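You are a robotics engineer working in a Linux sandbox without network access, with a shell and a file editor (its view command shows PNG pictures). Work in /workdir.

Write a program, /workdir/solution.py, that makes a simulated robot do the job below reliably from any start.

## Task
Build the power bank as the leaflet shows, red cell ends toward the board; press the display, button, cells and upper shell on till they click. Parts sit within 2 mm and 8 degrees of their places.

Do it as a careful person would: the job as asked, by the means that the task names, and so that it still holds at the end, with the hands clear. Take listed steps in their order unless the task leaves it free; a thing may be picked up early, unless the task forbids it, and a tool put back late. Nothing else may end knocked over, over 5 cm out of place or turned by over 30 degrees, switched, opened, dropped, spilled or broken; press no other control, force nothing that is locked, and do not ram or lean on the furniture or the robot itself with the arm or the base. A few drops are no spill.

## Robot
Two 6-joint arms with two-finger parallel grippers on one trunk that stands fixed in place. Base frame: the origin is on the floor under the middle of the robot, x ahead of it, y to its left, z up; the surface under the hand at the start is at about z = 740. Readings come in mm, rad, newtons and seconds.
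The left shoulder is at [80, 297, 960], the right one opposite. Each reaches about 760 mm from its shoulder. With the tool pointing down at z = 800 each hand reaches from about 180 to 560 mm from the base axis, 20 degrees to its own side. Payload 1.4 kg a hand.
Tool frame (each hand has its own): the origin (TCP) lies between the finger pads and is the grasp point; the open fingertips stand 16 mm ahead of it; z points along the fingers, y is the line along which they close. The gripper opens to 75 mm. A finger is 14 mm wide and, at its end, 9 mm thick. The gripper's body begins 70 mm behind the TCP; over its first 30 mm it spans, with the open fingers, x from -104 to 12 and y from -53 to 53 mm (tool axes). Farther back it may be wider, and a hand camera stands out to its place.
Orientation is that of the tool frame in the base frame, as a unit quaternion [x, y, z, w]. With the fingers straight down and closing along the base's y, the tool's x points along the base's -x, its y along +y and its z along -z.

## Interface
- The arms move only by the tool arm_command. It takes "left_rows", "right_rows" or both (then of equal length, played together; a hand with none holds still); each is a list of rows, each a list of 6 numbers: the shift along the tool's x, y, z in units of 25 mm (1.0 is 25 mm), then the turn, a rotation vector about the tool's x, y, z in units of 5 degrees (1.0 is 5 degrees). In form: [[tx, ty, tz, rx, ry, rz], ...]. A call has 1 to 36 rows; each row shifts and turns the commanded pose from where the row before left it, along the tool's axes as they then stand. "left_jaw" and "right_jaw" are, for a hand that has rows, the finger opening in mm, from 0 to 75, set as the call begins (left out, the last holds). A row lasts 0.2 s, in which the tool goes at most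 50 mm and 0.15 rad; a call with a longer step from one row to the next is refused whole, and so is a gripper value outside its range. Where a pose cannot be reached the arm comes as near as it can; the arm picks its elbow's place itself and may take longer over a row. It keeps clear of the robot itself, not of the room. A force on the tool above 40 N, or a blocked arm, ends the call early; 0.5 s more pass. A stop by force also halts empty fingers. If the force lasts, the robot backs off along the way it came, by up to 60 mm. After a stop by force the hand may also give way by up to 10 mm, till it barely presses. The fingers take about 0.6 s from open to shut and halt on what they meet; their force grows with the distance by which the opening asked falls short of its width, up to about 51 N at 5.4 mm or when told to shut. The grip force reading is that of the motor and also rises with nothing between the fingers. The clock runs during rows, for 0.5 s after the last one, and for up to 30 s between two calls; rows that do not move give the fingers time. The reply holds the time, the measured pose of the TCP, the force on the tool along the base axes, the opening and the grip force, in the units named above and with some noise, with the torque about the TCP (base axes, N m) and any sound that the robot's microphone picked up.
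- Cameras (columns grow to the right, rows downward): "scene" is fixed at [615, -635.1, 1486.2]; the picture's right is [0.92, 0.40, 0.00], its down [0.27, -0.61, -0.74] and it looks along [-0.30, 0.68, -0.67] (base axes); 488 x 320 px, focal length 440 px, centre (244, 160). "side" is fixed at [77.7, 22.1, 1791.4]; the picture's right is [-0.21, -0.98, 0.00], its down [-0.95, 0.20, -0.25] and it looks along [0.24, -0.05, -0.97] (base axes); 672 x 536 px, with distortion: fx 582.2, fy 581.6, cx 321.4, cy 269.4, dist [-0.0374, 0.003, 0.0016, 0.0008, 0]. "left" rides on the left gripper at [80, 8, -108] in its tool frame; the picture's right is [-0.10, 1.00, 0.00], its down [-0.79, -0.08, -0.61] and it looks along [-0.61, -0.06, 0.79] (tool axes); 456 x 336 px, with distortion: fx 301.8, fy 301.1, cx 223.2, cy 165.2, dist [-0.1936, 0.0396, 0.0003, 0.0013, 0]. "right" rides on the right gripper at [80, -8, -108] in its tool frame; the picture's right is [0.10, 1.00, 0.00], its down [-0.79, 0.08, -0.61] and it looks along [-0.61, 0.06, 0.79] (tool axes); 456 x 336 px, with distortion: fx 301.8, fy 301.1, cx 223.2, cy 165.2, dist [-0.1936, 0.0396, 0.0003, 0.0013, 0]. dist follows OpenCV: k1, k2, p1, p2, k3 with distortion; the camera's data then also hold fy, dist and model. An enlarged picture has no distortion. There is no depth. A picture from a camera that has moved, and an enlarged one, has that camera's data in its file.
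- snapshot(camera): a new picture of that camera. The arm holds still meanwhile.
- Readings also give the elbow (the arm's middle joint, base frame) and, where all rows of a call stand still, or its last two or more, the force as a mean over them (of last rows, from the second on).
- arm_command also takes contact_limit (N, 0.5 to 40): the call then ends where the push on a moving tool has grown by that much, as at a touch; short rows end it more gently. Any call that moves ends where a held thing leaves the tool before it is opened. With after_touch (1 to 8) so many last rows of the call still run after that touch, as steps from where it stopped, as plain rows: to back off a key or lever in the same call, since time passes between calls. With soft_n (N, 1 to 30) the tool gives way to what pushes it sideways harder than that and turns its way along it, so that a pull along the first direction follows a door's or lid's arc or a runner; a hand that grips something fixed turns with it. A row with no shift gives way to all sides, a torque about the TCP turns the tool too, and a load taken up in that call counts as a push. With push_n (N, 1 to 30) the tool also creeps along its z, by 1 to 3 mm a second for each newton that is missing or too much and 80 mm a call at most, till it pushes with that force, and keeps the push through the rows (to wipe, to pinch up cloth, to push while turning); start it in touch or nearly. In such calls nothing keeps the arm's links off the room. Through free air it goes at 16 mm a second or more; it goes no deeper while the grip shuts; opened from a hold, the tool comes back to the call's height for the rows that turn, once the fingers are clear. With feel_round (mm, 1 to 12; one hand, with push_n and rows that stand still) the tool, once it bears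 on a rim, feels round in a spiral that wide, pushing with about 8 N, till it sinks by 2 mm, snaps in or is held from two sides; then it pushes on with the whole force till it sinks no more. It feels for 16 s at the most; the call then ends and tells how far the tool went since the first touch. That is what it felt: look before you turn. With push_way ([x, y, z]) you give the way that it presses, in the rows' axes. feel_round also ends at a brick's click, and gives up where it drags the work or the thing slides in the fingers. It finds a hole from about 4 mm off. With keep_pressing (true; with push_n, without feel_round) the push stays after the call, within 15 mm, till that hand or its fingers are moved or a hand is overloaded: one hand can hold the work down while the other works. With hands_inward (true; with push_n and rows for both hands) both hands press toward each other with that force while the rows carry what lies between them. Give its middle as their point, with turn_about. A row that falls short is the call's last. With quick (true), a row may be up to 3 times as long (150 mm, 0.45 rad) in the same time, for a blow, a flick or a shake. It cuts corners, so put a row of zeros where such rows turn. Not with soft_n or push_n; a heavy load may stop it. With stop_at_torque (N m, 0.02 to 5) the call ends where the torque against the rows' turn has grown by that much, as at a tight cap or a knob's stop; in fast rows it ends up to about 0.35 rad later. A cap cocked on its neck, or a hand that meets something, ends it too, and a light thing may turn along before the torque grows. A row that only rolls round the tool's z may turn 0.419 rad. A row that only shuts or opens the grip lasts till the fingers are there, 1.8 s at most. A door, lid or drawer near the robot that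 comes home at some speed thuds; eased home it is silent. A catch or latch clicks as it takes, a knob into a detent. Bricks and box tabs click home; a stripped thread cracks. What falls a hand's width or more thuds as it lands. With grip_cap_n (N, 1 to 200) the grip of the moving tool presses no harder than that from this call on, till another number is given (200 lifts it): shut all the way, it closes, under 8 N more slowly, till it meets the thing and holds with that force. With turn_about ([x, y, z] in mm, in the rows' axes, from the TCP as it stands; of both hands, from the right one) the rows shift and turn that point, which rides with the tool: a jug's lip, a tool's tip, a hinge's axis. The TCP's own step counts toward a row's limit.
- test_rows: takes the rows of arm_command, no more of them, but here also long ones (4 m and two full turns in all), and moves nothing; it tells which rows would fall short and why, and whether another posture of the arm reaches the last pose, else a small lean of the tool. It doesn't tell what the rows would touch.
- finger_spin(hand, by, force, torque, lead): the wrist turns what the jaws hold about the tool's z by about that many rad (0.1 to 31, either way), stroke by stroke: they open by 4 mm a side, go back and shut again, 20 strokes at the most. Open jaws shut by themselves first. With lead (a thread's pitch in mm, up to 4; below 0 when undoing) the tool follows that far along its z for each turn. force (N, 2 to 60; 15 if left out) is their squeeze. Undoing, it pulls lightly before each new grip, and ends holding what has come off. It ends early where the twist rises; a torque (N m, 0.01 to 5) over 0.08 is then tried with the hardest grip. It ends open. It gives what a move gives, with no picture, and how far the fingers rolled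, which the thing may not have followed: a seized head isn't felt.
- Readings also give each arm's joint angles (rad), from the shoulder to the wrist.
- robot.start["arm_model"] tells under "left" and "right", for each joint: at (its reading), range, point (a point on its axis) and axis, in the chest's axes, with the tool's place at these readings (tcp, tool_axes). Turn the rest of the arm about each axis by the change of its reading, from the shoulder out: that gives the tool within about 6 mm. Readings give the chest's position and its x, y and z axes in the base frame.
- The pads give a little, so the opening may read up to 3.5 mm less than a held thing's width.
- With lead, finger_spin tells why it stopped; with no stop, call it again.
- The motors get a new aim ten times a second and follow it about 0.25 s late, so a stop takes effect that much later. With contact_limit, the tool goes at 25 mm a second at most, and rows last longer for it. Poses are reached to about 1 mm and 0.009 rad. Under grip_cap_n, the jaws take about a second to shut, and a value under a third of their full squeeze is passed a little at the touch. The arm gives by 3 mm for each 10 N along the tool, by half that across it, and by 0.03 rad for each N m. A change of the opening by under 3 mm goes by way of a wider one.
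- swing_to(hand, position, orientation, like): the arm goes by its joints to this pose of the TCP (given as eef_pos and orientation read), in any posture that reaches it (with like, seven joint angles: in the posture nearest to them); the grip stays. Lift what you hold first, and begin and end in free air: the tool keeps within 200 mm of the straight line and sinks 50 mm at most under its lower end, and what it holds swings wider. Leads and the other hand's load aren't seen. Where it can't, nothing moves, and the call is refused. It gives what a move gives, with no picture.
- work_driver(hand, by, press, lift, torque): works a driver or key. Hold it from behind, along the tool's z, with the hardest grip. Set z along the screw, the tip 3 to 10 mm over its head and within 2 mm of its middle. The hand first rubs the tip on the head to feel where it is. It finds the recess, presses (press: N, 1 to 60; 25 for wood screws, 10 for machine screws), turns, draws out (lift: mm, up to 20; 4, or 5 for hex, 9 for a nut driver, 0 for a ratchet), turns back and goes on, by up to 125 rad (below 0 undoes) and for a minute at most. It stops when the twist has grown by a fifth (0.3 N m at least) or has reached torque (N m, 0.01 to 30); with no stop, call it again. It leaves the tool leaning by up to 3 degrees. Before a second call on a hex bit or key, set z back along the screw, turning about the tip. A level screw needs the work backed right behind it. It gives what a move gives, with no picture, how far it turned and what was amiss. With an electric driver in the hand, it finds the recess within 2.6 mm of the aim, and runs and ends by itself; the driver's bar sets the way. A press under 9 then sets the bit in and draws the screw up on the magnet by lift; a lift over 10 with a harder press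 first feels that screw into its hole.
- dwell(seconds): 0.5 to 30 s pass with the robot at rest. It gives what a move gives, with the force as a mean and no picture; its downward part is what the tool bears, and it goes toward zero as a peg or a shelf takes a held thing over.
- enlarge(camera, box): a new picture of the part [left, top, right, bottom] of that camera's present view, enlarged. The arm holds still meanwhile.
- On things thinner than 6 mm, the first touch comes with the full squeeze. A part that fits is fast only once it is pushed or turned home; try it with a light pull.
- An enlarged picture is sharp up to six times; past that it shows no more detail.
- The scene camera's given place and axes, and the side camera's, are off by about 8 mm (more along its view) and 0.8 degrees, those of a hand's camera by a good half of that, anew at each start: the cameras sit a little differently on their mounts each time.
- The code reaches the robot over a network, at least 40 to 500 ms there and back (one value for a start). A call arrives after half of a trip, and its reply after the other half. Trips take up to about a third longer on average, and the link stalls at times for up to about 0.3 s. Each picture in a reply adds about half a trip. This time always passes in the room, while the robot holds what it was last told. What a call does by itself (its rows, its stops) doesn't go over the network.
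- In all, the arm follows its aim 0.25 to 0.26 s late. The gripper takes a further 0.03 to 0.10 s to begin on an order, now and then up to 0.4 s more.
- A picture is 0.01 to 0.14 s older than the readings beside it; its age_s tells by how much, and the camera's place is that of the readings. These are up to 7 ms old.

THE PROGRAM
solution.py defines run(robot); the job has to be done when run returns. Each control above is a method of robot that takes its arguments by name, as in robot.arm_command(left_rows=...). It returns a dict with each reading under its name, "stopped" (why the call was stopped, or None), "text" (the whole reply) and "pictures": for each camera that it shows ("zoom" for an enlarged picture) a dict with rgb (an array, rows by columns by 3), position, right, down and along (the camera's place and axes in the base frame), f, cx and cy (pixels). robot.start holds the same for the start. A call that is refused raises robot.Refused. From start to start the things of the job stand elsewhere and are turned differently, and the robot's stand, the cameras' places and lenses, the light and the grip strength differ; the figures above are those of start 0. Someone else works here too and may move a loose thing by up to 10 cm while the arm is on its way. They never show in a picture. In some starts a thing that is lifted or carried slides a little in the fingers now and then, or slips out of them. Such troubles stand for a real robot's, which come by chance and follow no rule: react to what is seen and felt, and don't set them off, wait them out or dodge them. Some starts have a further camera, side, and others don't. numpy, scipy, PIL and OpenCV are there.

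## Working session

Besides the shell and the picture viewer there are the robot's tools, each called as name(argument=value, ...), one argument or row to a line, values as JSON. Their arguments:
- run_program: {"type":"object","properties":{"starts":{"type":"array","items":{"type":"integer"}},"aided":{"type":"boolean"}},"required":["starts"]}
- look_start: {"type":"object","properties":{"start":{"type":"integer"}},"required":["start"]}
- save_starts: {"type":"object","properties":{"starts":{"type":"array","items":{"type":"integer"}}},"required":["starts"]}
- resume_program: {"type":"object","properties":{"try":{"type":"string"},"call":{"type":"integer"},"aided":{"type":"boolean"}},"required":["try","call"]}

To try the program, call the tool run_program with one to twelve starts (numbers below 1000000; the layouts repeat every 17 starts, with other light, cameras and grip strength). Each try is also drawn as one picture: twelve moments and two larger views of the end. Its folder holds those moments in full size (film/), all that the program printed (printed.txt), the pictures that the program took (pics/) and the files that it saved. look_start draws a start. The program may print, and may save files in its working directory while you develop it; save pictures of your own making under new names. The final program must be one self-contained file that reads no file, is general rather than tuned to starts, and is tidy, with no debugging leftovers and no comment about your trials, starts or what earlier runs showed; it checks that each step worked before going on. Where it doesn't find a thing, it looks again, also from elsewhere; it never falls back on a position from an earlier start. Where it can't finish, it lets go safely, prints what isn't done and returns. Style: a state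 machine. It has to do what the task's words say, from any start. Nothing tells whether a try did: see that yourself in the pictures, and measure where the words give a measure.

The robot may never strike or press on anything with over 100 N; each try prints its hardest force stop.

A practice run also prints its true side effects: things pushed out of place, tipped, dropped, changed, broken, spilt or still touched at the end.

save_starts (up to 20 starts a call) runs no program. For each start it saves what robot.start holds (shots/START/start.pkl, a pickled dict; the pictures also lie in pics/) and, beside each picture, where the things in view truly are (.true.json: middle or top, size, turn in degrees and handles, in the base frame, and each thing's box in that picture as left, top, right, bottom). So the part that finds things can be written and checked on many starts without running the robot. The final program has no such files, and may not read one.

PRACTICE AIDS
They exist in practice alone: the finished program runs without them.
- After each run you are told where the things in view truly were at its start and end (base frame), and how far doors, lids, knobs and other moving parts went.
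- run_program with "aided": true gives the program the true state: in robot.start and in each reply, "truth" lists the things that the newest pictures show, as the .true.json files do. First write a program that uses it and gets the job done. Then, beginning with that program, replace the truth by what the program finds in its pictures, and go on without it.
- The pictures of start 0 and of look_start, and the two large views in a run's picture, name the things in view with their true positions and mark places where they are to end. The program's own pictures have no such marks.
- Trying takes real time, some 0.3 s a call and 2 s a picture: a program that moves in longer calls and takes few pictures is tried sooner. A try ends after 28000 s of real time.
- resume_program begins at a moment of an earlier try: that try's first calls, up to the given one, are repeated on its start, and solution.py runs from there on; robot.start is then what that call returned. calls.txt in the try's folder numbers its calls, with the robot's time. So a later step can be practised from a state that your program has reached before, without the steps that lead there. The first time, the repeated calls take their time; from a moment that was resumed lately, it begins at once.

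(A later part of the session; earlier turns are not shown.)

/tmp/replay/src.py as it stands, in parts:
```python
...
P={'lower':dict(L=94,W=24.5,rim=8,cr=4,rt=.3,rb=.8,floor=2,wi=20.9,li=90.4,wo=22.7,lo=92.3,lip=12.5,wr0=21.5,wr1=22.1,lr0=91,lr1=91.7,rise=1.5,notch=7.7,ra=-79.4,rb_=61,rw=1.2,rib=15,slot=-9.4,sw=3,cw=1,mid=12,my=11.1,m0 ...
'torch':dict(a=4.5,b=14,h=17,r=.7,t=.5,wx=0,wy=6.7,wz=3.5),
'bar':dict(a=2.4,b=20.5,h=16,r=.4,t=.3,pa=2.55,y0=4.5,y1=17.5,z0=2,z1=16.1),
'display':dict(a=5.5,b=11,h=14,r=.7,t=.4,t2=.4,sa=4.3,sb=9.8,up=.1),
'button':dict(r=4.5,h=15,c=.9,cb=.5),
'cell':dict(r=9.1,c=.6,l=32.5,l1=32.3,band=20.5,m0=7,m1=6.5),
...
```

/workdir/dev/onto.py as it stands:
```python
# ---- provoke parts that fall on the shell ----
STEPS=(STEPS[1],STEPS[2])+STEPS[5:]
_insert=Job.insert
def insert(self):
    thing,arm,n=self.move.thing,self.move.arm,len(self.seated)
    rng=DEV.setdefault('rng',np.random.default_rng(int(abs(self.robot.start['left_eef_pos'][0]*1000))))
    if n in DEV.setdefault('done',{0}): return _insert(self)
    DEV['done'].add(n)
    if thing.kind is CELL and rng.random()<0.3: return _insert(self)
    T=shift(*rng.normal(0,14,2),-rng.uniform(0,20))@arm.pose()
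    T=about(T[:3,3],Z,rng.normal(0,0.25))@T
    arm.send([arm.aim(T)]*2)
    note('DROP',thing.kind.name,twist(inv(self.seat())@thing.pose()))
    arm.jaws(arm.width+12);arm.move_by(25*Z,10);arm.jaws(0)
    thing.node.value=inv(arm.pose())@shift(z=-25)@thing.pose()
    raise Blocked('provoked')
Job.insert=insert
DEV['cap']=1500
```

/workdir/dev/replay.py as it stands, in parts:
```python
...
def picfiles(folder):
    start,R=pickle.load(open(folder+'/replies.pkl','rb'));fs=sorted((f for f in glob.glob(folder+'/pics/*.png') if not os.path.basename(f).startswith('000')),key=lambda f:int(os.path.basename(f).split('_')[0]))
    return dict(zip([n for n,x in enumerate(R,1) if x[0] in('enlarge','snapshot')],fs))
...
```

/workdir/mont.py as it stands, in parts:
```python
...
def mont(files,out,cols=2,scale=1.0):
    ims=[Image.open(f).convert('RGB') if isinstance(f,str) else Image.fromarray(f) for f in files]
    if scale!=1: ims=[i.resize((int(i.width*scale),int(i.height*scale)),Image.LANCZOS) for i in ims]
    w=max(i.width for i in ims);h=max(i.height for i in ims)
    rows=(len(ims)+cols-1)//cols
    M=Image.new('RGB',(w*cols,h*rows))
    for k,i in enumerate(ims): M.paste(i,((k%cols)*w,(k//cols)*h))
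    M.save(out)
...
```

run_program(
  starts=[2,3,9,10,12,14],
)

```text
start 2: the program ran to its end; ended at 1433 s after 931 calls; force stops 0; side effects: pb cell on the floor; picture: runs/042_start2/film.png
truly, at the start (base frame, mm): white lower shell middle [315.0, 25.0, 747.0], turned -90.0 degrees; black contact bar middle [371.0, -212.0, 748.0], turned -145.0 degrees; yellow torch module middle [345.0, -143.0, 748.0], turned 169.0 degrees; green charger board middle [487.0, -149.0, 747.0], turned 101.0 degrees; blue charge display middle [509.0, 67.0, 750.0], turned -28.0 degrees; red button cap middle [574.0, -143.0, 748.0], turned 50.0 degrees; purple cell middle [388.0, 109.0, 752.0], turned 2.0 degrees; purple cell middle [486.0, -68.0, 752.0], turned -109.0 degrees; purple cell middle [361.0, -18.0, 749.0], turned -110.0 degrees; purple cell middle [264.0, -138.0, 749.0], turned -56.0 degrees; grey upper shell middle [284.0, 285.0, 748.0], turned -68.0 degrees; black banana plug middle [430.0, -508.0, 745.0], turned -90.0 degrees; red banana plug middle [429.0, -442.0, 745.0], turned -90.0 degrees; red test lead middle [320.0, -410.0, 743.0]; red banana plug middle [429.0, -378.0, 745.0], turned -90.0 degrees; wiring chart middle [774.0, -610.0, 873.0], turned -90.0 degrees
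truly, at the end (base frame, mm): white lower shell middle [312.0, 29.0, 747.0], turned -92.0 degrees; black contact bar middle [312.0, 39.0, 750.0], turned -93.0 degrees; yellow torch module middle [345.0, -143.0, 748.0], turned 169.0 degrees; green charger board middle [309.0, -46.0, 749.0], turned -91.0 degrees; blue charge display middle [509.0, 67.0, 750.0], turned -28.0 degrees; red button cap middle [574.0, -143.0, 748.0], turned 50.0 degrees; purple cell middle [441.0, 305.0, 9.0], turned -5.0 degrees; purple cell middle [302.0, 75.0, 752.0], turned -92.0 degrees; purple cell middle [324.0, 74.0, 752.0], turned -92.0 degrees; purple cell middle [204.0, -70.0, 55.0], turned 147.0 degrees; grey upper shell middle [284.0, 285.0, 748.0], turned -68.0 degrees; red test lead middle [320.0, -410.0, 743.0]; red banana plug middle [429.0, -378.0, 745.0], turned -90.0 degrees
Interrupted: provoked
Interrupted: provoked
Interrupted: provoked
Interrupted: provoked
Not done, as the cell was not found. Still to be fitted: cell, cell, upper shell.

start 3: the program ran to its end; ended at 1398 s after 695 calls; force stops 0; side effects: none; picture: runs/042_start3/film.png
truly, at the start (base frame, mm): white lower shell middle [306.0, 31.0, 747.0], turned 90.0 degrees; black contact bar middle [277.0, -243.0, 748.0], turned -81.0 degrees; yellow torch module middle [456.0, -238.0, 748.0], turned -101.0 degrees; green charger board middle [243.0, 76.0, 744.0], turned -87.0 degrees; blue charge display middle [273.0, -109.0, 747.0], turned -74.0 degrees; red button cap middle [391.0, -38.0, 751.0], turned -22.0 degrees; purple cell middle [247.0, 182.0, 749.0], turned 37.0 degrees; purple cell middle [447.0, 66.0, 752.0], turned -70.0 degrees; purple cell middle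 [465.0, -42.0, 752.0], turned 19.0 degrees; purple cell middle [536.0, 234.0, 752.0], turned 93.0 degrees; grey upper shell middle [331.0, 304.0, 748.0], turned 93.0 degrees; red banana plug middle [429.0, -378.0, 745.0], turned -90.0 degrees; red test lead middle [320.0, -410.0, 743.0]; red banana plug middle [429.0, -442.0, 745.0], turned -90.0 degrees; leaflet middle [706.0, 80.0, 873.0], turned -86.0 degrees
truly, at the end (base frame, mm): white lower shell middle [310.0, 30.0, 747.0], turned 90.0 degrees; black contact bar middle [310.0, 21.0, 750.0], turned 90.0 degrees; yellow torch module middle [456.0, -238.0, 748.0], turned -101.0 degrees; green charger board middle [310.0, 106.0, 749.0], turned 90.0 degrees; blue charge display middle [273.0, -109.0, 747.0], turned -74.0 degrees; red button cap middle [402.0, -38.0, 748.0], turned -91.0 degrees; purple cell middle [299.0, 57.0, 752.0], turned 90.0 degrees; purple cell middle [321.0, 57.0, 752.0], turned 90.0 degrees; purple cell middle [299.0, -15.0, 752.0], turned 90.0 degrees; purple cell middle [321.0, -15.0, 752.0], turned 90.0 degrees; grey upper shell middle [310.0, 30.0, 755.0], turned 90.0 degrees; red test lead middle [320.0, -410.0, 743.0]; red banana plug middle [429.0, -378.0, 745.0], turned -90.0 degrees
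Interrupted: provoked
Interrupted: provoked
Interrupted: provoked
Interrupted: provoked
Interrupted: provoked
The power bank is built.

start 9: the program ran to its end; ended at 2734 s after 1200 calls; force stops 0; side effects: none; picture: runs/042_start9/film.png
truly, at the start (base frame, mm): white lower shell middle [300.0, 45.0, 747.0], turned 121.0 degrees; black contact bar middle [502.0, -288.0, 748.0], turned -160.0 degrees; yellow torch module middle [498.0, 103.0, 751.0], turned -92.0 degrees; green charger board middle [446.0, -47.0, 747.0], turned -14.0 degrees; blue charge display middle [511.0, 207.0, 750.0], turned -73.0 degrees; red button cap middle [424.0, -312.0, 748.0], turned -39.0 degrees; purple cell middle [449.0, -118.0, 752.0], turned 21.0 degrees; purple cell middle [483.0, 49.0, 752.0], turned 68.0 degrees; purple cell middle [239.0, 251.0, 749.0], turned -140.0 degrees; purple cell middle [473.0, 144.0, 752.0], turned 32.0 degrees; grey upper shell middle [337.0, 312.0, 748.0], turned -89.0 degrees; red test lead middle [320.0, -410.0, 743.0]; red banana plug middle [429.0, -378.0, 745.0], turned -90.0 degrees; red banana plug middle [429.0, -442.0, 745.0], turned -90.0 degrees; black banana plug middle [430.0, -508.0, 745.0], turned -90.0 degrees
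truly, at the end (base frame, mm): white lower shell middle [337.0, -74.0, 749.0], turned -122.0 degrees; black contact bar middle [341.0, -66.0, 752.0], turned 58.0 degrees; yellow torch module middle [498.0, 103.0, 751.0], turned -92.0 degrees; green charger board middle [296.0, -139.0, 750.0], turned -122.0 degrees; blue charge display middle [511.0, 207.0, 750.0], turned -73.0 degrees; red button cap middle [424.0, -312.0, 748.0], turned -39.0 degrees; purple cell middle [370.0, -41.0, 754.0], turned -122.0 degrees; purple cell middle [349.0, 50.0, 749.0], turned -171.0 degrees; purple cell middle [239.0, 251.0, 749.0], turned -140.0 degrees; purple cell middle [351.0, -30.0, 754.0], turned -121.0 degrees; grey upper shell middle [337.0, 312.0, 748.0], turned -89.0 degrees; red test lead middle [320.0, -410.0, 743.0]; red banana plug middle [429.0, -378.0, 745.0], turned -90.0 degrees
Interrupted: provoked
Interrupted: provoked
Interrupted: provoked
Interrupted: the left arm was stopped: stopped in row 9 (left hand): the held thing left the tool; the commanded pose is now the measured one
Not done, as the cell did not go in. Still to be fitted: cell, cell, cell, upper shell.

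start 10: the program ran to its end; ended at 1386 s after 726 calls; force stops 0; side effects: none; picture: runs/042_start10/film.png
truly, at the start (base frame, mm): white lower shell middle [339.0, -6.0, 747.0], turned -1.0 degrees; black contact bar middle [547.0, 93.0, 751.0], turned -178.0 degrees; yellow torch module middle [405.0, 158.0, 748.0], turned -10.0 degrees; green charger board middle [322.0, 67.0, 744.0], turned 76.0 degrees; blue charge display middle [349.0, -78.0, 747.0], turned -58.0 degrees; red button cap middle [513.0, 39.0, 751.0], turned -163.0 degrees; purple cell middle [290.0, 291.0, 749.0], turned -73.0 degrees; purple cell middle [463.0, 314.0, 749.0], turned -28.0 degrees; purple cell middle [333.0, 171.0, 749.0], turned -75.0 degrees; purple cell middle [448.0, -181.0, 752.0], turned -6.0 degrees; grey upper shell middle [353.0, 340.0, 748.0], turned 89.0 degrees; red test lead middle [370.0, -410.0, 743.0]
truly, at the end (base frame, mm): white lower shell middle [338.0, -16.0, 747.0], turned -6.0 degrees; black contact bar middle [329.0, -15.0, 750.0], turned -6.0 degrees; yellow torch module middle [405.0, 158.0, 748.0], turned -10.0 degrees; green charger board middle [414.0, -24.0, 749.0], turned -6.0 degrees; blue charge display middle [356.0, -91.0, 747.0], turned -61.0 degrees; red button cap middle [513.0, 39.0, 751.0], turned -163.0 degrees; purple cell middle [363.0, -29.0, 752.0], turned -6.0 degrees; purple cell middle [292.0, -22.0, 752.0], turned -6.0 degrees; purple cell middle [366.0, -7.0, 752.0], turned -6.0 degrees; purple cell middle [294.0, 0.0, 752.0], turned -6.0 degrees; grey upper shell middle [338.0, -16.0, 755.0], turned -6.0 degrees; red test lead middle [370.0, -410.0, 743.0]
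Interrupted: provoked
Interrupted: provoked
Interrupted: provoked
Interrupted: provoked
Interrupted: provoked
The power bank is built.

start 12: the program ran to its end; ended at 1267 s after 643 calls; force stops 0; side effects: none; picture: runs/042_start12/film.png
truly, at the start (base frame, mm): white lower shell middle [295.0, -72.0, 747.0], turned -94.0 degrees; black contact bar middle [446.0, 87.0, 748.0], turned 125.0 degrees; yellow torch module middle [493.0, 111.0, 748.0], turned 20.0 degrees; green charger board middle [317.0, -237.0, 744.0], turned -103.0 degrees; blue charge display middle [394.0, -321.0, 747.0], turned -167.0 degrees; red button cap middle [593.0, 26.0, 751.0], turned 90.0 degrees; purple cell middle [499.0, -112.0, 752.0], turned 122.0 degrees; purple cell middle [600.0, -72.0, 752.0], turned -11.0 degrees; purple cell middle [492.0, 211.0, 749.0], turned 13.0 degrees; purple cell middle [565.0, -147.0, 749.0], turned 49.0 degrees; grey upper shell middle [614.0, 190.0, 748.0], turned -143.0 degrees; red banana plug middle [213.0, -324.0, 745.0], turned -135.0 degrees; leaflet middle [756.0, -162.0, 873.0], turned -130.0 degrees
truly, at the end (base frame, mm): white lower shell middle [291.0, -73.0, 747.0], turned -92.0 degrees; black contact bar middle [291.0, -63.0, 750.0], turned 88.0 degrees; yellow torch module middle [493.0, 111.0, 748.0], turned 20.0 degrees; green charger board middle [289.0, -150.0, 749.0], turned -92.0 degrees; blue charge display middle [394.0, -321.0, 747.0], turned -167.0 degrees; red button cap middle [593.0, 26.0, 751.0], turned 90.0 degrees; purple cell middle [304.0, -28.0, 752.0], turned -92.0 degrees; purple cell middle [279.0, -99.0, 752.0], turned -92.0 degrees; purple cell middle [282.0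, -27.0, 752.0], turned -92.0 degrees; purple cell middle [301.0, -100.0, 752.0], turned -92.0 degrees; grey upper shell middle [291.0, -73.0, 755.0], turned -92.0 degrees; red banana plug middle [213.0, -324.0, 745.0], turned -135.0 degrees
Interrupted: provoked
Interrupted: provoked
Interrupted: provoked
Interrupted: provoked
The power bank is built.

start 14: the program ran to its end; ended at 2190 s after 1282 calls; force stops 0; side effects: none; picture: runs/042_start14/film.png
truly, at the start (base frame, mm): white lower shell middle [277.0, 0.0, 747.0], turned -75.0 degrees; black contact bar middle [465.0, -266.0, 748.0], turned 173.0 degrees; yellow torch module middle [327.0, -134.0, 748.0], turned -68.0 degrees; green charger board middle [457.0, -31.0, 747.0], turned -139.0 degrees; blue charge display middle [324.0, -251.0, 747.0], turned 149.0 degrees; red button cap middle [470.0, 275.0, 748.0], turned -52.0 degrees; purple cell middle [510.0, 177.0, 752.0], turned 91.0 degrees; purple cell middle [462.0, -115.0, 752.0], turned 168.0 degrees; purple cell middle [534.0, 236.0, 752.0], turned -2.0 degrees; purple cell middle [414.0, 328.0, 749.0], turned 106.0 degrees; grey upper shell middle [306.0, 238.0, 748.0], turned 67.0 degrees; red banana plug middle [430.0, -378.0, 745.0], turned -90.0 degrees; red test lead middle [320.0, -410.0, 743.0]; leaflet middle [691.0, 32.0, 873.0], turned -90.0 degrees
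truly, at the end (base frame, mm): white lower shell middle [437.0, -294.0, 747.0], turned -149.0 degrees; black contact bar middle [445.0, -289.0, 750.0], turned -149.0 degrees; yellow torch module middle [327.0, -134.0, 748.0], turned -68.0 degrees; green charger board middle [372.0, -332.0, 749.0], turned -149.0 degrees; blue charge display middle [227.0, -262.0, 747.0], turned 134.0 degrees; red button cap middle [470.0, 275.0, 748.0], turned -52.0 degrees; purple cell middle [470.0, -261.0, 752.0], turned -149.0 degrees; purple cell middle [409.0, -298.0, 752.0], turned -149.0 degrees; purple cell middle [482.0, -280.0, 752.0], turned -149.0 degrees; purple cell middle [147.0, -108.0, 55.0], turned -31.0 degrees; grey upper shell middle [306.0, 238.0, 748.0], turned 67.0 degrees; red test lead middle [320.0, -410.0, 743.0]; red banana plug middle [430.0, -378.0, 745.0], turned -90.0 degrees
Interrupted: provoked
Interrupted: provoked
Interrupted: provoked
Not done, as the cell was not found. Still to be fitted: cell, upper shell.
```

```bash
cd /workdir; for n in 2 9 14; do d=runs/042_start$n; echo == $d; grep -E "MOVE|DROP|rec (cell|lower).* True|set aside|INSPECT|REPLY|REFUSED" $d/notes.txt | awk '$1>200' | cut -c1-120; done
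```

```text
== runs/042_start2
226 set aside True [1.1 -0.7 0.0 | 0.0 0.1 0.1]
226 MOVE board left 0 True 2.78
269 INSPECT board 0.73 [-0.2 -0.5 -0.4 | -0.2 0.5 0.3] False
269 MOVE cell left 0 True 2.01
274   rec cell True 0.94 0.90 113 1.00 [390.8, 107.3, 750.9] [-0.0, -0.0, -1.0]
290 DROP cell [3.6 -14.9 32.9 | -0.6 1.3 -6.1]
291 REPLY None ['heard: thud']
298   rec cell True 0.48 0.83 34 0.71 [374.0, -24.0, 748.8] [-0.0, -0.0, -1.0]
298   rec cell* True 0.47 0.75 29 0.72 [374.0, -23.8, 749.1] [-0.0, -0.0, -1.0]
298 MOVE cell right 3 True 4.56
306   rec cell True 0.93 0.97 125 1.00 [490.0, -69.2, 750.2] [-0.0, -0.0, -1.0]
334 INSPECT cell 1.43 [0.6 -0.2 -0.8 | 0.0 0.3 -0.2] False
341 REPLY None ['heard: snap']
345 INSPECT cell 1.34 [-3.1 -0.1 -3.4 | 0.0 1.6 -0.0] True
345 MOVE cell right 5 False 6.42
350   rec cell True 0.91 0.96 126 1.00 [266.9, -141.7, 748.8] [-0.0, -0.0, -1.0]
373   rec cell True 0.91 0.96 129 1.00 [252.7, 88.9, 749.4] [-0.0, -0.0, -1.0]
373 set aside True [-3.0 6.6 0.1 | -0.0 0.1 0.1]
373 MOVE cell left 0 True 2.00
382   rec cell True 0.94 0.79 93 1.00 [252.6, 85.5, 746.4] [-0.0, -0.0, -1.0]
401 DROP cell [9.0 10.4 37.0 | 0.6 -0.1 5.3]
413   rec cell True 0.95 0.91 110 0.98 [368.1, 89.5, 747.1] [-0.0, -0.0, -1.0]
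414   rec cell True 0.95 0.92 111 0.98 [368.0, 89.6, 747.3] [-0.0, -0.0, -1.0]
414 MOVE cell left 0 True 3.06
450 INSPECT cell 0.91 [0.1 -0.2 0.8 | 0.0 1.3 0.3] False
456 REPLY None ['heard: snap']
460 INSPECT cell 2.11 [3.1 -0.5 -4.6 | 0.0 -2.6 0.5] True
460 MOVE cell right 1 True 2.75
529 MOVE cell left 0 True 6.54
534   rec cell True 0.93 0.89 110 1.00 [367.2, 89.8, 748.8] [-0.0, -0.0, -1.0]
550 DROP cell [23.3 -7.6 35.1 | 0.1 0.7 10.8]
552 REPLY None ['heard: thud']
== runs/042_start9
209 DROP board [15.3 13.3 28.8 | 0.0 -1.8 23.1]
218 MOVE board left 17 False 10.77
243 set aside True [5.9 2.2 -6.8 | 0.3 2.0 -0.9]
243 MOVE lower shell left 1 False 8.00
270 set aside True [0.3 -1.8 -0.0 | -0.0 -0.1 -0.1]
270 MOVE board left 17 False 10.86
276 MOVE board left 17 False 8.25
306 set aside True [5.6 0.8 0.0 | 0.0 -0.0 -0.4]
306 MOVE board right 1 True 2.00
339 INSPECT board 0.87 [-0.7 0.5 -0.3 | -0.3 -0.3 -0.2] False
339 MOVE cell left 0 True 4.21
347   rec cell True 0.91 0.87 102 1.00 [474.2, 143.5, 750.7] [-0.0, -0.0, -1.0]
363 DROP cell [-14.2 3.2 35.4 | -1.2 0.1 2.9]
372   rec cell True 0.93 0.89 98 1.00 [327.8, 121.7, 756.0] [-0.0, -0.0, -1.0]
372 MOVE cell left 2 True 4.51
377   rec cell True 0.92 0.90 115 1.00 [327.0, 120.9, 754.0] [-0.0, -0.0, -1.0]
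401 INSPECT cell 1.50 [1.7 0.6 -0.9 | 0.0 0.6 -0.1] False
407 REPLY None ['heard: snap']
411 INSPECT cell 0.62 [0.6 0.5 -0.9 | 0.0 0.0 -0.0] True
411 MOVE cell right 0 False 6.00
419   rec cell True 0.92 0.86 103 1.00 [449.8, -119.6, 749.4] [-0.0, -0.0, -1.0]
443   rec cell True 0.95 0.94 121 1.00 [369.8, 10.8, 749.0] [-0.0, -0.0, -1.0]
443 set aside True [0.7 0.1 -0.0 | 0.0 0.0 0.3]
443 MOVE cell left 1 True 2.00
451   rec cell True 0.95 0.94 101 1.00 [369.1, 7.6, 747.2] [-0.0, -0.0, -1.0]
468 DROP cell [6.3 0.8 27.4 | -1.2 -0.4 -3.3]
479   rec cell True 0.89 0.90 90 1.00 [342.8, 105.0, 757.0] [-0.0, -0.0, -1.0]
479 MOVE cell left 1 True 31.31
484   rec cell True 0.88 0.92 98 1.00 [343.1, 105.5, 754.6] [-0.0, -0.0, -1.0]
493 MOVE cell left 0 True 31.84
498   rec cell* True 0.94 0.94 76 1.00 [336.5, 99.9, 754.0] [-0.0, -0.0, -1.0]
509 MOVE cell left 3 True 35.93
514   rec cell True 0.91 0.93 77 1.00 [339.6, 105.8, 756.6] [-0.0, -0.0, -1.0]
526 MOVE cell right 5 True 36.13
534   rec cell* True 0.78 0.98 89 1.00 [337.3, 107.4, 757.5] [-0.0, -0.0, -1.0]
544 MOVE cell left 59 False 36.09
551   rec cell True 0.76 0.92 103 1.00 [335.8, 105.5, 757.9] [-0.0, -0.0, -1.0]
551   rec cell* True 0.76 0.94 102 1.00 [335.8, 105.5, 758.0] [-0.0, -0.0, -1.0]
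561 MOVE cell left 0 True 36.63
566   rec cell True 0.93 0.80 58 1.00 [335.5, 99.6, 752.2] [-0.0, -0.0, -1.0]
575 MOVE cell left 55 False 37.61
579   rec cell True 0.89 0.93 111 1.00 [337.9, 106.4, 756.9] [-0.0, -0.0, -1.0]
587 MOVE cell left 5 True 39.17
592   rec cell* True 0.88 0.98 86 1.00 [338.5, 107.7, 757.5] [-0.0, -0.0, -1.0]
607 MOVE cell right 5 True 40.35
615   rec cell* True 0.72 0.96 81 1.00 [336.4, 109.3, 757.4] [-0.0, -0.0, -1.0]
628 MOVE cell left 0 True 41.47
636   rec cell True 0.68 0.92 65 1.00 [330.4, 103.5, 752.1] [-0.0, -0.0, -1.0]
636   rec cell* True 0.70 0.93 57 1.00 [329.5, 102.0, 750.0] [-0.0, -0.0, -1.0]
646 MOVE cell left 5 True 43.41
651   rec cell True 0.74 0.70 47 1.00 [312.8, 128.1, 749.0] [-0.0, -0.0, -1.0]
651   rec cell* True 0.75 0.76 51 1.00 [313.0, 128.7, 748.2] [-0.0, -0.0, -1.0]
651 MOVE cell right r False 26.86
669 MOVE cell right r False 25.54
673   rec cell True 0.56 0.71 66 1.00 [308.1, 132.4, 750.3] [-0.0, -0.0, -1.0]
673   rec cell* True 0.56 0.71 66 1.00 [308.1, 132.4, 750.3] [-0.0, -0.0, -1.0]
705 set aside False [-0.3 0.0 0.0 | -0.0 0.0 0.1]
727   rec cell True 0.77 0.66 73 1.00 [339.8, -20.5, 748.0] [-0.0, -0.0, -1.0]
727   rec cell* True 0.77 0.85 93 1.00 [339.9, -20.5, 747.9] [-0.0, -0.0, -1.0]
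727 MOVE cell left 0 True 7.40
736   rec cell True 0.81 0.90 107 1.00 [356.5, -33.9, 751.4] [-0.0, -0.0, -1.0]
736   rec cell* True 0.81 0.93 111 1.00 [356.5, -33.8, 751.4] [-0.0, -0.0, -1.0]
742 REPLY None ['heard: snap']
746 MOVE cell left 1 True 9.03
751   rec cell True 0.74 0.84 95 1.00 [357.1, -36.3, 758.4] [-0.0, -0.0, -1.0]
751   rec cell* True 0.83 0.94 97 1.00 [342.0, -21.0, 749.4] [-0.0, -0.0, -1.0]
761 MOVE cell right 3 True 10.33
769   rec cell True 0.79 0.78 95 1.00 [358.8, -38.1, 755.7] [-0.0, -0.0, -1.0]
769   rec cell* True 0.78 0.79 97 1.00 [359.0, -37.9, 755.4] [-0.0, -0.0, -1.0]
779 MOVE cell left 0 True 10.35
788   rec cell True 0.85 0.81 95 1.00 [341.6, -29.5, 749.9] [-0.0, -0.0, -1.0]
788   rec cell* True 0.86 0.86 99 1.00 [341.9, -29.2, 750.4] [-0.0, -0.0, -1.0]
796 MOVE cell left 1 True 12.02
801   rec cell True 0.80 0.74 80 1.00 [347.2, -28.4, 752.7] [-0.0, -0.0, -1.0]
801   rec cell* True 0.80 0.73 77 1.00 [347.5, -28.1, 752.0] [-0.0, -0.0, -1.0]
809 MOVE cell right 5 True 12.52
817   rec cell True 0.82 0.77 88 1.00 [350.7, -24.3, 748.6] [-0.0, -0.0, -1.0]
817   rec cell* True 0.82 0.74 85 1.00 [350.8, -24.2, 748.5] [-0.0, -0.0, -1.0]
827 MOVE cell left 57 False 12.55
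834   rec cell True 0.54 0.61 101 1.00 [350.1, -30.3, 752.8] [-0.0, -0.0, -1.0]
834   rec cell* True 0.54 0.63 105 1.00 [350.2, -30.4, 752.7] [-0.0, -0.0, -1.0]
846 MOVE cell left 48 False 12.62
851   rec cell True 0.69 0.68 86 1.00 [349.6, -32.4, 751.9] [-0.0, -0.0, -1.0]
851   rec cell* True 0.69 0.68 86 1.00 [349.9, -31.8, 752.2] [-0.0, -0.0, -1.0]
859 MOVE cell left 0 True 13.23
864   rec cell True 0.87 0.86 100 1.00 [348.0, -33.2, 749.0] [-0.0, -0.0, -1.0]
872 MOVE cell right 59 False 13.35
891 MOVE cell right 4 False 13.43
896   rec cell True 0.91 0.98 130 1.00 [483.5, 47.4, 751.1] [-0.0, -0.0, -1.0]
921   rec cell True 0.89 0.99 137 1.00 [253.4, 139.4, 749.7] [-0.0, -0.0, -1.0]
921 set aside True [0.1 -1.4 0.0 | -0.0 0.0 -0.1]
921 MOVE cell left 1 True 9.03
930   rec cell True 0.95 0.94 101 1.00 [253.2, 137.9, 746.7] [-0.0, -0.0, -1.0]
1011   rec lower shell True 0.87 0.85 119 0.78 [334.5, -78.2, 752.4] [-0.0, -0.0, -1.0]
1022   rec lower shell True 0.69 0.77 347 0.98 [335.4, -76.2, 752.1] [-0.0, -0.0, -1.0]
1022   rec lower shell* True 0.69 0.79 349 0.98 [335.4, -76.3, 752.1] [-0.0, -0.0, -1.0]
1044   rec cell True 0.93 0.90 98 1.00 [346.7, 76.7, 747.9] [-0.0, -0.0, -1.0]
1044 set aside True [0.6 -0.9 -0.0 | -0.0 -0.0 -0.4]
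1044 MOVE cell right 1 True 2.00
1052   rec cell True 0.95 0.93 104 1.00 [346.8, 77.6, 747.4] [-0.0, -0.0, -1.0]
1117   rec cell True 0.94 0.98 106 1.00 [348.5, 77.2, 747.8] [-0.0, -0.0, -1.0]
1117 set aside True [-0.8 -2.1 -0.0 | -0.0 0.0 0.3]
1117 MOVE cell left 1 True 3.04
1125   rec cell True 0.94 0.94 101 1.00 [348.0, 76.6, 748.0] [-0.0, -0.0, -1.0]
1158   rec cell True 0.94 0.94 100 1.00 [345.3, 69.6, 747.6] [-0.0, -0.0, -1.0]
1158 set aside True [1.5 0.3 -0.0 | -0.0 0.0 -0.0]
1158 MOVE cell left 1 True 4.04
1163   rec cell True 0.95 0.90 97 1.00 [345.1, 69.9, 747.8] [-0.0, -0.0, -1.0]
1175 REPLY stopped in row 9 (left hand): the held thing left the tool; the commanded pose is now the measured one ['stop
1181   rec cell True 0.79 0.92 96 1.00 [372.8, -42.8, 752.3] [-0.0, -0.0, -1.0]
1182   rec cell True 0.95 0.96 100 1.00 [350.5, 49.6, 746.7] [-0.0, -0.0, -1.0]
1182 MOVE cell left 2 True 35.72
1187   rec cell True 0.86 0.99 92 1.00 [370.6, -44.5, 751.4] [-0.0, -0.0, -1.0]
== runs/042_start14
215 INSPECT board 0.61 [-0.4 0.4 -0.5 | -0.1 0.1 0.2] False
215 MOVE cell left 0 True 2.05
223   rec cell True 0.92 0.94 114 1.00 [509.0, 179.4, 751.7] [-0.0, -0.0, -1.0]
240 DROP cell [-0.0 9.5 40.9 | -0.4 1.0 -19.9]
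248   rec cell True 0.96 0.81 71 1.00 [251.9, 40.3, 753.3] [-0.0, -0.0, -1.0]
248 MOVE cell left 0 True 29.89
253   rec cell True 0.95 0.85 79 1.00 [252.3, 38.6, 750.2] [-0.0, -0.0, -1.0]
267 MOVE cell left 0 True 35.41
272   rec cell True 0.93 0.95 76 1.00 [249.2, 36.9, 750.6] [-0.0, -0.0, -1.0]
288 MOVE cell left 2 True 25.94
293   rec cell True 0.90 0.94 94 1.00 [246.9, 34.5, 751.0] [-0.0, -0.0, -1.0]
307 MOVE cell right 5 True 23.91
315   rec cell True 0.81 0.87 75 1.00 [240.0, 43.4, 750.4] [-0.0, -0.0, -1.0]
331 MOVE cell left r False 38.97
340   rec cell True 0.80 0.83 91 1.00 [239.0, 40.2, 754.2] [-0.0, -0.0, -1.0]
340   rec cell* True 0.80 0.83 91 1.00 [239.0, 40.2, 754.2] [-0.0, -0.0, -1.0]
368   rec cell True 0.80 0.72 98 1.00 [360.9, -15.8, 758.1] [-0.0, -0.0, -1.0]
368   rec cell* True 0.82 0.70 93 1.00 [363.8, -21.6, 754.9] [-0.0, -0.0, -1.0]
368 set aside True [7.3 5.7 8.6 | -0.3 -5.9 -5.1]
368 MOVE cell right 1 True 6.42
376   rec cell True 0.94 0.89 95 1.00 [359.5, -13.6, 756.0] [-0.0, -0.0, -1.0]
390 MOVE cell right 1 True 7.68
397 MOVE cell right 1 True 9.42
401   rec cell True 0.89 0.79 87 1.00 [360.5, -14.6, 762.7] [-0.0, -0.0, -1.0]
410 MOVE cell left 0 True 9.67
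418   rec cell True 0.89 0.80 98 1.00 [358.0, -12.4, 760.5] [-0.0, -0.0, -1.0]
418   rec cell* True 0.87 0.84 100 1.00 [357.9, -12.2, 760.4] [-0.0, -0.0, -1.0]
429 MOVE cell right 1 True 10.65
439 MOVE cell left 2 False 10.69
447   rec cell True 0.96 0.89 119 1.00 [411.8, 332.5, 748.1] [-0.0, -0.0, -1.0]
472   rec cell True 0.90 0.96 127 1.00 [347.6, 82.1, 750.3] [-0.0, -0.0, -1.0]
472 set aside True [3.0 3.7 0.0 | -0.0 0.1 0.2]
472 MOVE cell right 1 True 6.34
480   rec cell True 0.94 0.96 103 1.00 [347.2, 81.9, 748.5] [-0.0, -0.0, -1.0]
511   rec lower shell True 0.57 0.76 143 0.95 [390.0, -49.6, 765.4] [-0.0, -0.0, -1.0]
511   rec lower shell* True 0.50 0.64 122 0.95 [391.6, -47.2, 758.3] [-0.0, -0.0, -1.0]
515   rec lower shell True 0.52 0.83 176 1.00 [389.7, -49.8, 765.4] [-0.0, -0.0, -1.0]
515   rec lower shell* True 0.52 0.82 176 1.00 [389.6, -49.9, 764.9] [-0.0, -0.0, -1.0]
530 REPLY None ['heard: snap']
532 REPLY None ['heard: thud, thud']
535 INSPECT cell 1.09 [-0.6 0.2 -0.1 | 0.0 -1.3 -0.3] True
535 MOVE cell left 50 False 7.36
543   rec cell True 0.92 0.97 133 1.00 [533.4, 238.7, 750.6] [-0.0, -0.0, -1.0]
566   rec cell True 0.94 0.91 127 1.00 [289.9, -70.1, 748.9] [-0.0, -0.0, -1.0]
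566 set aside True [-0.2 0.0 0.0 | 0.0 -0.1 -0.0]
566 MOVE cell left 0 True 2.03
571   rec cell True 0.91 0.87 104 1.00 [289.0, -70.9, 747.7] [-0.0, -0.0, -1.0]
589 DROP cell [6.1 -11.9 40.0 | 1.5 4.0 29.8]
600   rec cell True 0.92 0.85 78 1.00 [381.7, 10.3, 758.8] [-0.0, -0.0, -1.0]
600 MOVE lower shell right 1 False 8.03
607   rec lower shell True 0.57 0.78 234 0.73 [390.0, -49.2, 764.5] [-0.0, -0.0, -1.0]
607   rec lower shell* True 0.57 0.68 210 0.72 [390.1, -48.8, 764.3] [-0.0, -0.0, -1.0]
627   rec lower shell True 0.76 0.75 281 0.70 [439.6, -303.0, 750.5] [-0.0, -0.0, -1.0]
627   rec lower shell* True 0.76 0.75 281 0.70 [439.6, -303.0, 750.5] [-0.0, -0.0, -1.0]
627 set aside True [0.9 0.6 0.0 | -0.0 -0.1 0.0]
627 MOVE cell right 54 False 7.05
631   rec cell True 0.94 0.94 155 1.00 [460.9, -114.4, 751.2] [-0.0, -0.0, -1.0]
643 MOVE cell left 55 False 7.01
671   rec cell True 0.76 0.78 59 1.00 [501.4, -293.1, 748.7] [-0.0, -0.0, -1.0]
671   rec cell* True 0.92 0.95 71 1.00 [506.4, -291.4, 749.4] [-0.0, -0.0, -1.0]
702 MOVE cell right 1 True 26.82
707   rec cell True 0.90 0.74 77 1.00 [498.7, -287.6, 754.8] [-0.0, -0.0, -1.0]
718 MOVE cell right 1 True 33.19
723   rec cell True 0.83 0.71 77 1.00 [495.8, -285.5, 755.0] [-0.0, -0.0, -1.0]
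723   rec cell* True 0.95 0.90 98 1.00 [497.5, -284.8, 755.8] [-0.0, -0.0, -1.0]
736 MOVE cell right 5 True 39.18
741   rec cell True 0.85 0.69 59 1.00 [499.3, -280.1, 755.3] [-0.0, -0.0, -1.0]
741   rec cell* True 0.89 0.92 74 1.00 [505.0, -277.5, 753.3] [-0.0, -0.0, -1.0]
766   rec cell True 0.94 0.97 128 1.00 [344.3, -193.8, 749.2] [-0.0, -0.0, -1.0]
766 set aside True [-0.4 1.8 -0.0 | -0.0 -0.0 0.5]
766 MOVE cell right 1 True 5.75
771   rec cell True 0.94 1.00 108 1.00 [343.5, -194.1, 748.1] [-0.0, -0.0, -1.0]
797 INSPECT cell 1.40 [1.4 1.1 1.4 | 0.0 -2.1 0.3] False
803 REPLY None ['heard: snap']
807 INSPECT cell 0.67 [-0.4 -0.1 -1.4 | 0.0 -0.4 -0.1] True
841 MOVE cell left 13 False 7.16
846   rec cell True 0.89 0.92 152 1.00 [460.2, -115.6, 751.2] [-0.0, -0.0, -1.0]
872   rec cell True 0.84 0.91 98 1.00 [355.8, -66.7, 749.3] [-0.0, -0.0, -1.0]
872 set aside True [-4.4 -1.9 0.0 | -0.0 -0.0 0.3]
872 MOVE cell right 1 True 2.00
880   rec cell True 0.95 0.98 105 1.00 [355.9, -66.6, 747.3] [-0.0, -0.0, -1.0]
911 INSPECT cell 1.68 [-0.6 0.5 -3.4 | 0.0 2.5 -0.4] False
917 REPLY None ['heard: snap']
921 INSPECT cell 1.09 [-1.0 0.1 -3.5 | 0.0 2.2 -0.2] True
```

```bash
cd /workdir; rm -f tmp/*; for n in 3 10 12; do d=runs/042_start$n; echo == $d; grep -E "MOVE|DROP|set aside|INSPECT" $d/notes.txt | awk '$1>150' | cut -c1-100; done; cat dev/ov.py; cat mont.py
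```

```text
== runs/042_start3
174 set aside True [-0.3 4.1 0.0 | 0.0 0.0 0.1]
174 MOVE board left 1 True 2.00
202 DROP board [5.2 -1.0 31.8 | 0.8 -0.9 -18.7]
211 MOVE board left 1 True 2.00
241 INSPECT board 0.39 [-0.3 0.4 -0.3 | 0.1 0.1 -0.2] False
241 MOVE cell left 1 True 4.26
261 DROP cell [-8.6 5.0 30.1 | 1.2 -0.9 -3.7]
271 MOVE cell left 1 True 21.86
303 INSPECT cell 1.16 [-0.5 -0.2 -2.6 | 0.0 1.5 0.4] False
313 INSPECT cell 0.50 [-0.5 -0.1 -1.3 | 0.0 0.1 0.3] True
313 MOVE cell right 2 True 4.56
336 DROP cell [-6.6 -22.7 26.0 | 0.0 2.0 9.0]
346 MOVE cell right 2 True 28.12
378 INSPECT cell 1.14 [-0.4 -0.2 1.0 | 0.0 2.1 0.4] False
390 INSPECT cell 1.02 [1.2 -0.3 -1.0 | 0.0 1.2 0.2] True
390 MOVE cell left 2 False 6.11
418 set aside True [0.6 -2.4 -0.1 | -0.0 -0.0 -1.1]
418 MOVE cell left 1 True 2.00
439 DROP cell [23.8 11.3 31.2 | 1.5 -0.5 3.3]
447 MOVE cell left 1 True 2.00
483 INSPECT cell 1.59 [0.7 -0.6 -0.7 | 0.0 0.8 0.1] False
495 INSPECT cell 0.89 [-1.6 0.3 -4.0 | 0.0 3.1 0.5] True
495 MOVE cell left 8 False 6.14
518 set aside True [-0.6 3.1 -0.1 | -0.0 -0.0 -0.6]
518 MOVE cell left 1 True 2.00
548 INSPECT cell 0.84 [-0.5 -0.1 -1.9 | 0.0 0.5 0.8] False
559 INSPECT cell 0.74 [-0.7 -0.0 -1.8 | 0.0 0.4 0.9] True
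563 MOVE upper shell left 1 True 2.00
581 DROP upper shell [1.4 -18.5 45.2 | 0.6 -0.1 -0.5]
611 MOVE upper shell left 1 True 28.23
692 INSPECT upper shell 5.45 [0.1 -1.9 0.8 | 0.7 -0.4 -0.2] True
== runs/042_start10
164 INSPECT contact bar 0.66 [-0.6 0.1 -0.3 | 0.2 2.1 -0.2] False
164 MOVE board right 2 True 4.56
186 DROP board [-16.0 -7.8 27.4 | -0.0 1.2 23.9]
197 MOVE board right 2 True 4.53
235 INSPECT board 0.47 [0.2 0.4 -0.2 | 0.1 0.4 -0.1] False
235 MOVE cell left 0 True 2.00
258 DROP cell [17.0 -19.9 37.7 | -0.7 -0.8 7.6]
315 MOVE cell left 0 True 2.00
353 INSPECT cell 0.80 [-0.1 -0.1 1.5 | 0.0 1.1 -0.3] False
365 INSPECT cell 0.53 [-0.1 -0.1 -0.0 | 0.0 1.4 -0.1] True
365 MOVE cell right 0 True 2.00
417 set aside True [-0.4 -3.6 -0.0 | -0.0 0.0 0.5]
417 MOVE cell left 0 True 2.00
454 INSPECT cell 2.03 [1.5 0.8 -1.8 | 0.0 1.2 -1.3] False
464 INSPECT cell 1.25 [1.5 0.1 -1.7 | 0.0 1.1 -0.6] True
464 MOVE cell left 0 True 2.50
485 DROP cell [-16.0 19.1 38.0 | 0.5 0.1 19.5]
496 MOVE cell left 2 True 16.00
547 INSPECT cell 1.12 [-2.2 -0.1 0.4 | 0.0 0.7 -0.4] False
559 INSPECT cell 0.57 [-0.5 -0.1 -0.2 | 0.0 0.1 -0.2] True
559 MOVE cell right 0 True 4.97
583 DROP cell [2.0 46.2 53.8 | 1.7 -1.7 14.0]
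593 MOVE cell left 0 True 2.81
630 INSPECT cell 1.01 [2.3 0.2 -2.6 | 0.0 0.1 -0.1] False
644 INSPECT cell 0.52 [1.4 -0.1 -1.7 | 0.0 0.6 -0.1] True
648 MOVE upper shell left 0 True 4.07
668 DROP upper shell [24.8 60.4 53.2 | -1.4 -1.3 -22.9]
683 MOVE upper shell left 0 True 2.89
723 INSPECT upper shell 0.59 [-0.2 0.1 0.3 | 0.1 0.1 0.1] True
== runs/042_start12
167 INSPECT contact bar 0.33 [0.3 0.0 -0.3 | -0.0 -0.4 -0.1] False
167 MOVE board right 1 True 2.00
189 DROP board [6.0 7.6 35.9 | 0.6 0.1 10.0]
198 MOVE board right 1 True 2.50
234 INSPECT board 0.28 [0.6 -0.0 0.7 | -0.5 -0.4 0.3] False
234 MOVE cell left 0 True 2.00
258 DROP cell [-19.0 12.8 36.2 | -1.4 1.1 4.8]
267 MOVE cell left 2 True 4.50
297 INSPECT cell 1.39 [3.8 0.2 -4.0 | 0.0 -2.0 0.5] False
306 INSPECT cell 0.32 [1.7 -0.0 -1.9 | 0.0 -0.1 -0.0] True
306 MOVE cell right 3 True 6.02
330 DROP cell [23.6 16.4 38.0 | -0.9 -1.5 -11.8]
338 MOVE cell right 1 True 2.00
370 INSPECT cell 1.43 [0.2 -0.3 -1.9 | 0.0 -0.6 -0.3] False
379 INSPECT cell 0.68 [-1.5 -0.0 -2.7 | 0.0 0.1 -0.1] True
379 MOVE cell right 48 False 7.16
411 set aside True [1.3 2.0 -0.0 | -0.0 -0.0 0.0]
411 MOVE cell right 1 True 2.00
448 INSPECT cell 0.89 [-1.3 0.2 -3.4 | 0.0 1.8 -0.4] False
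459 INSPECT cell 1.13 [-1.6 -0.2 -3.0 | 0.0 1.2 -0.6] True
459 MOVE cell right 4 False 7.67
490 set aside True [-1.8 0.4 0.0 | 0.0 0.0 0.2]
490 MOVE cell right 1 True 2.00
525 INSPECT cell 1.82 [-0.3 0.9 1.2 | 0.0 -1.8 0.1] False
536 INSPECT cell 1.09 [-1.7 -0.2 -3.5 | 0.0 1.6 -0.3] True
543 MOVE upper shell left 11 False 10.02
570 set aside True [-1.4 1.1 0.0 | -0.0 0.0 -0.1]
570 MOVE upper shell left 0 True 2.00
587 DROP upper shell [12.6 66.4 45.1 | 1.8 -1.2 -27.9]
603 MOVE upper shell right 1 True 2.50
640 INSPECT upper shell 1.99 [-0.3 -0.3 -1.1 | -0.0 0.3 -0.3] True
import sys,glob;sys.path.insert(0,'/workdir')
from mont import mont
import os
for f in glob.glob('/workdir/tmp/*'):os.remove(f)
d=glob.glob('/workdir/runs/%s'%sys.argv[1])[0]
from replay import picfiles
fs=[f for c in sys.argv[2:] for f in (sorted(glob.glob('%s/m%03d_*'%(d,int(c)))) or [picfiles(d)[int(c)]])]
mont(fs,'/workdir/tmp/a.png',min(4,len(fs)),1)
import sys
from PIL import Image
def mont(files,out,cols=2,scale=1.0):
    ims=[Image.open(f).convert('RGB') if isinstance(f,str) else Image.fromarray(f) for f in files]
    if scale!=1: ims=[i.resize((int(i.width*scale),int(i.height*scale)),Image.LANCZOS) for i in ims]
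    w=max(i.width for i in ims);h=max(i.height for i in ims)
    rows=(len(ims)+cols-1)//cols
    M=Image.new('RGB',(w*cols,h*rows))
    for k,i in enumerate(ims): M.paste(i,((k%cols)*w,(k//cols)*h))
    M.save(out)
if __name__=='__main__':
    mont(sys.argv[4:],sys.argv[1],int(sys.argv[2]),float(sys.argv[3]))
```

```bash
cd /workdir; rm -f tmp/*; python3 - <<'E'
import sys,glob
sys.path.insert(0,'/workdir');sys.path.insert(0,'/workdir/dev')
from mont import mont
from replay import picfiles
fs=[]
for run,calls in (('042_start9',(479,484,498,651,727,751)),('042_start14',(248,253,340,376,671,707)),('042_start3',(276,351,616,692))):
    d='/workdir/runs/'+run;P=picfiles(d)
    for c in calls:
        m=sorted(glob.glob('%s/m%03d_*'%(d,c)))
        fs.append(m[-1] if m else P[min(P,key=lambda k:abs(k-c))])
mont(fs,'/workdir/tmp/a.png',4,0.9)
E
```

```text
(no output)
```

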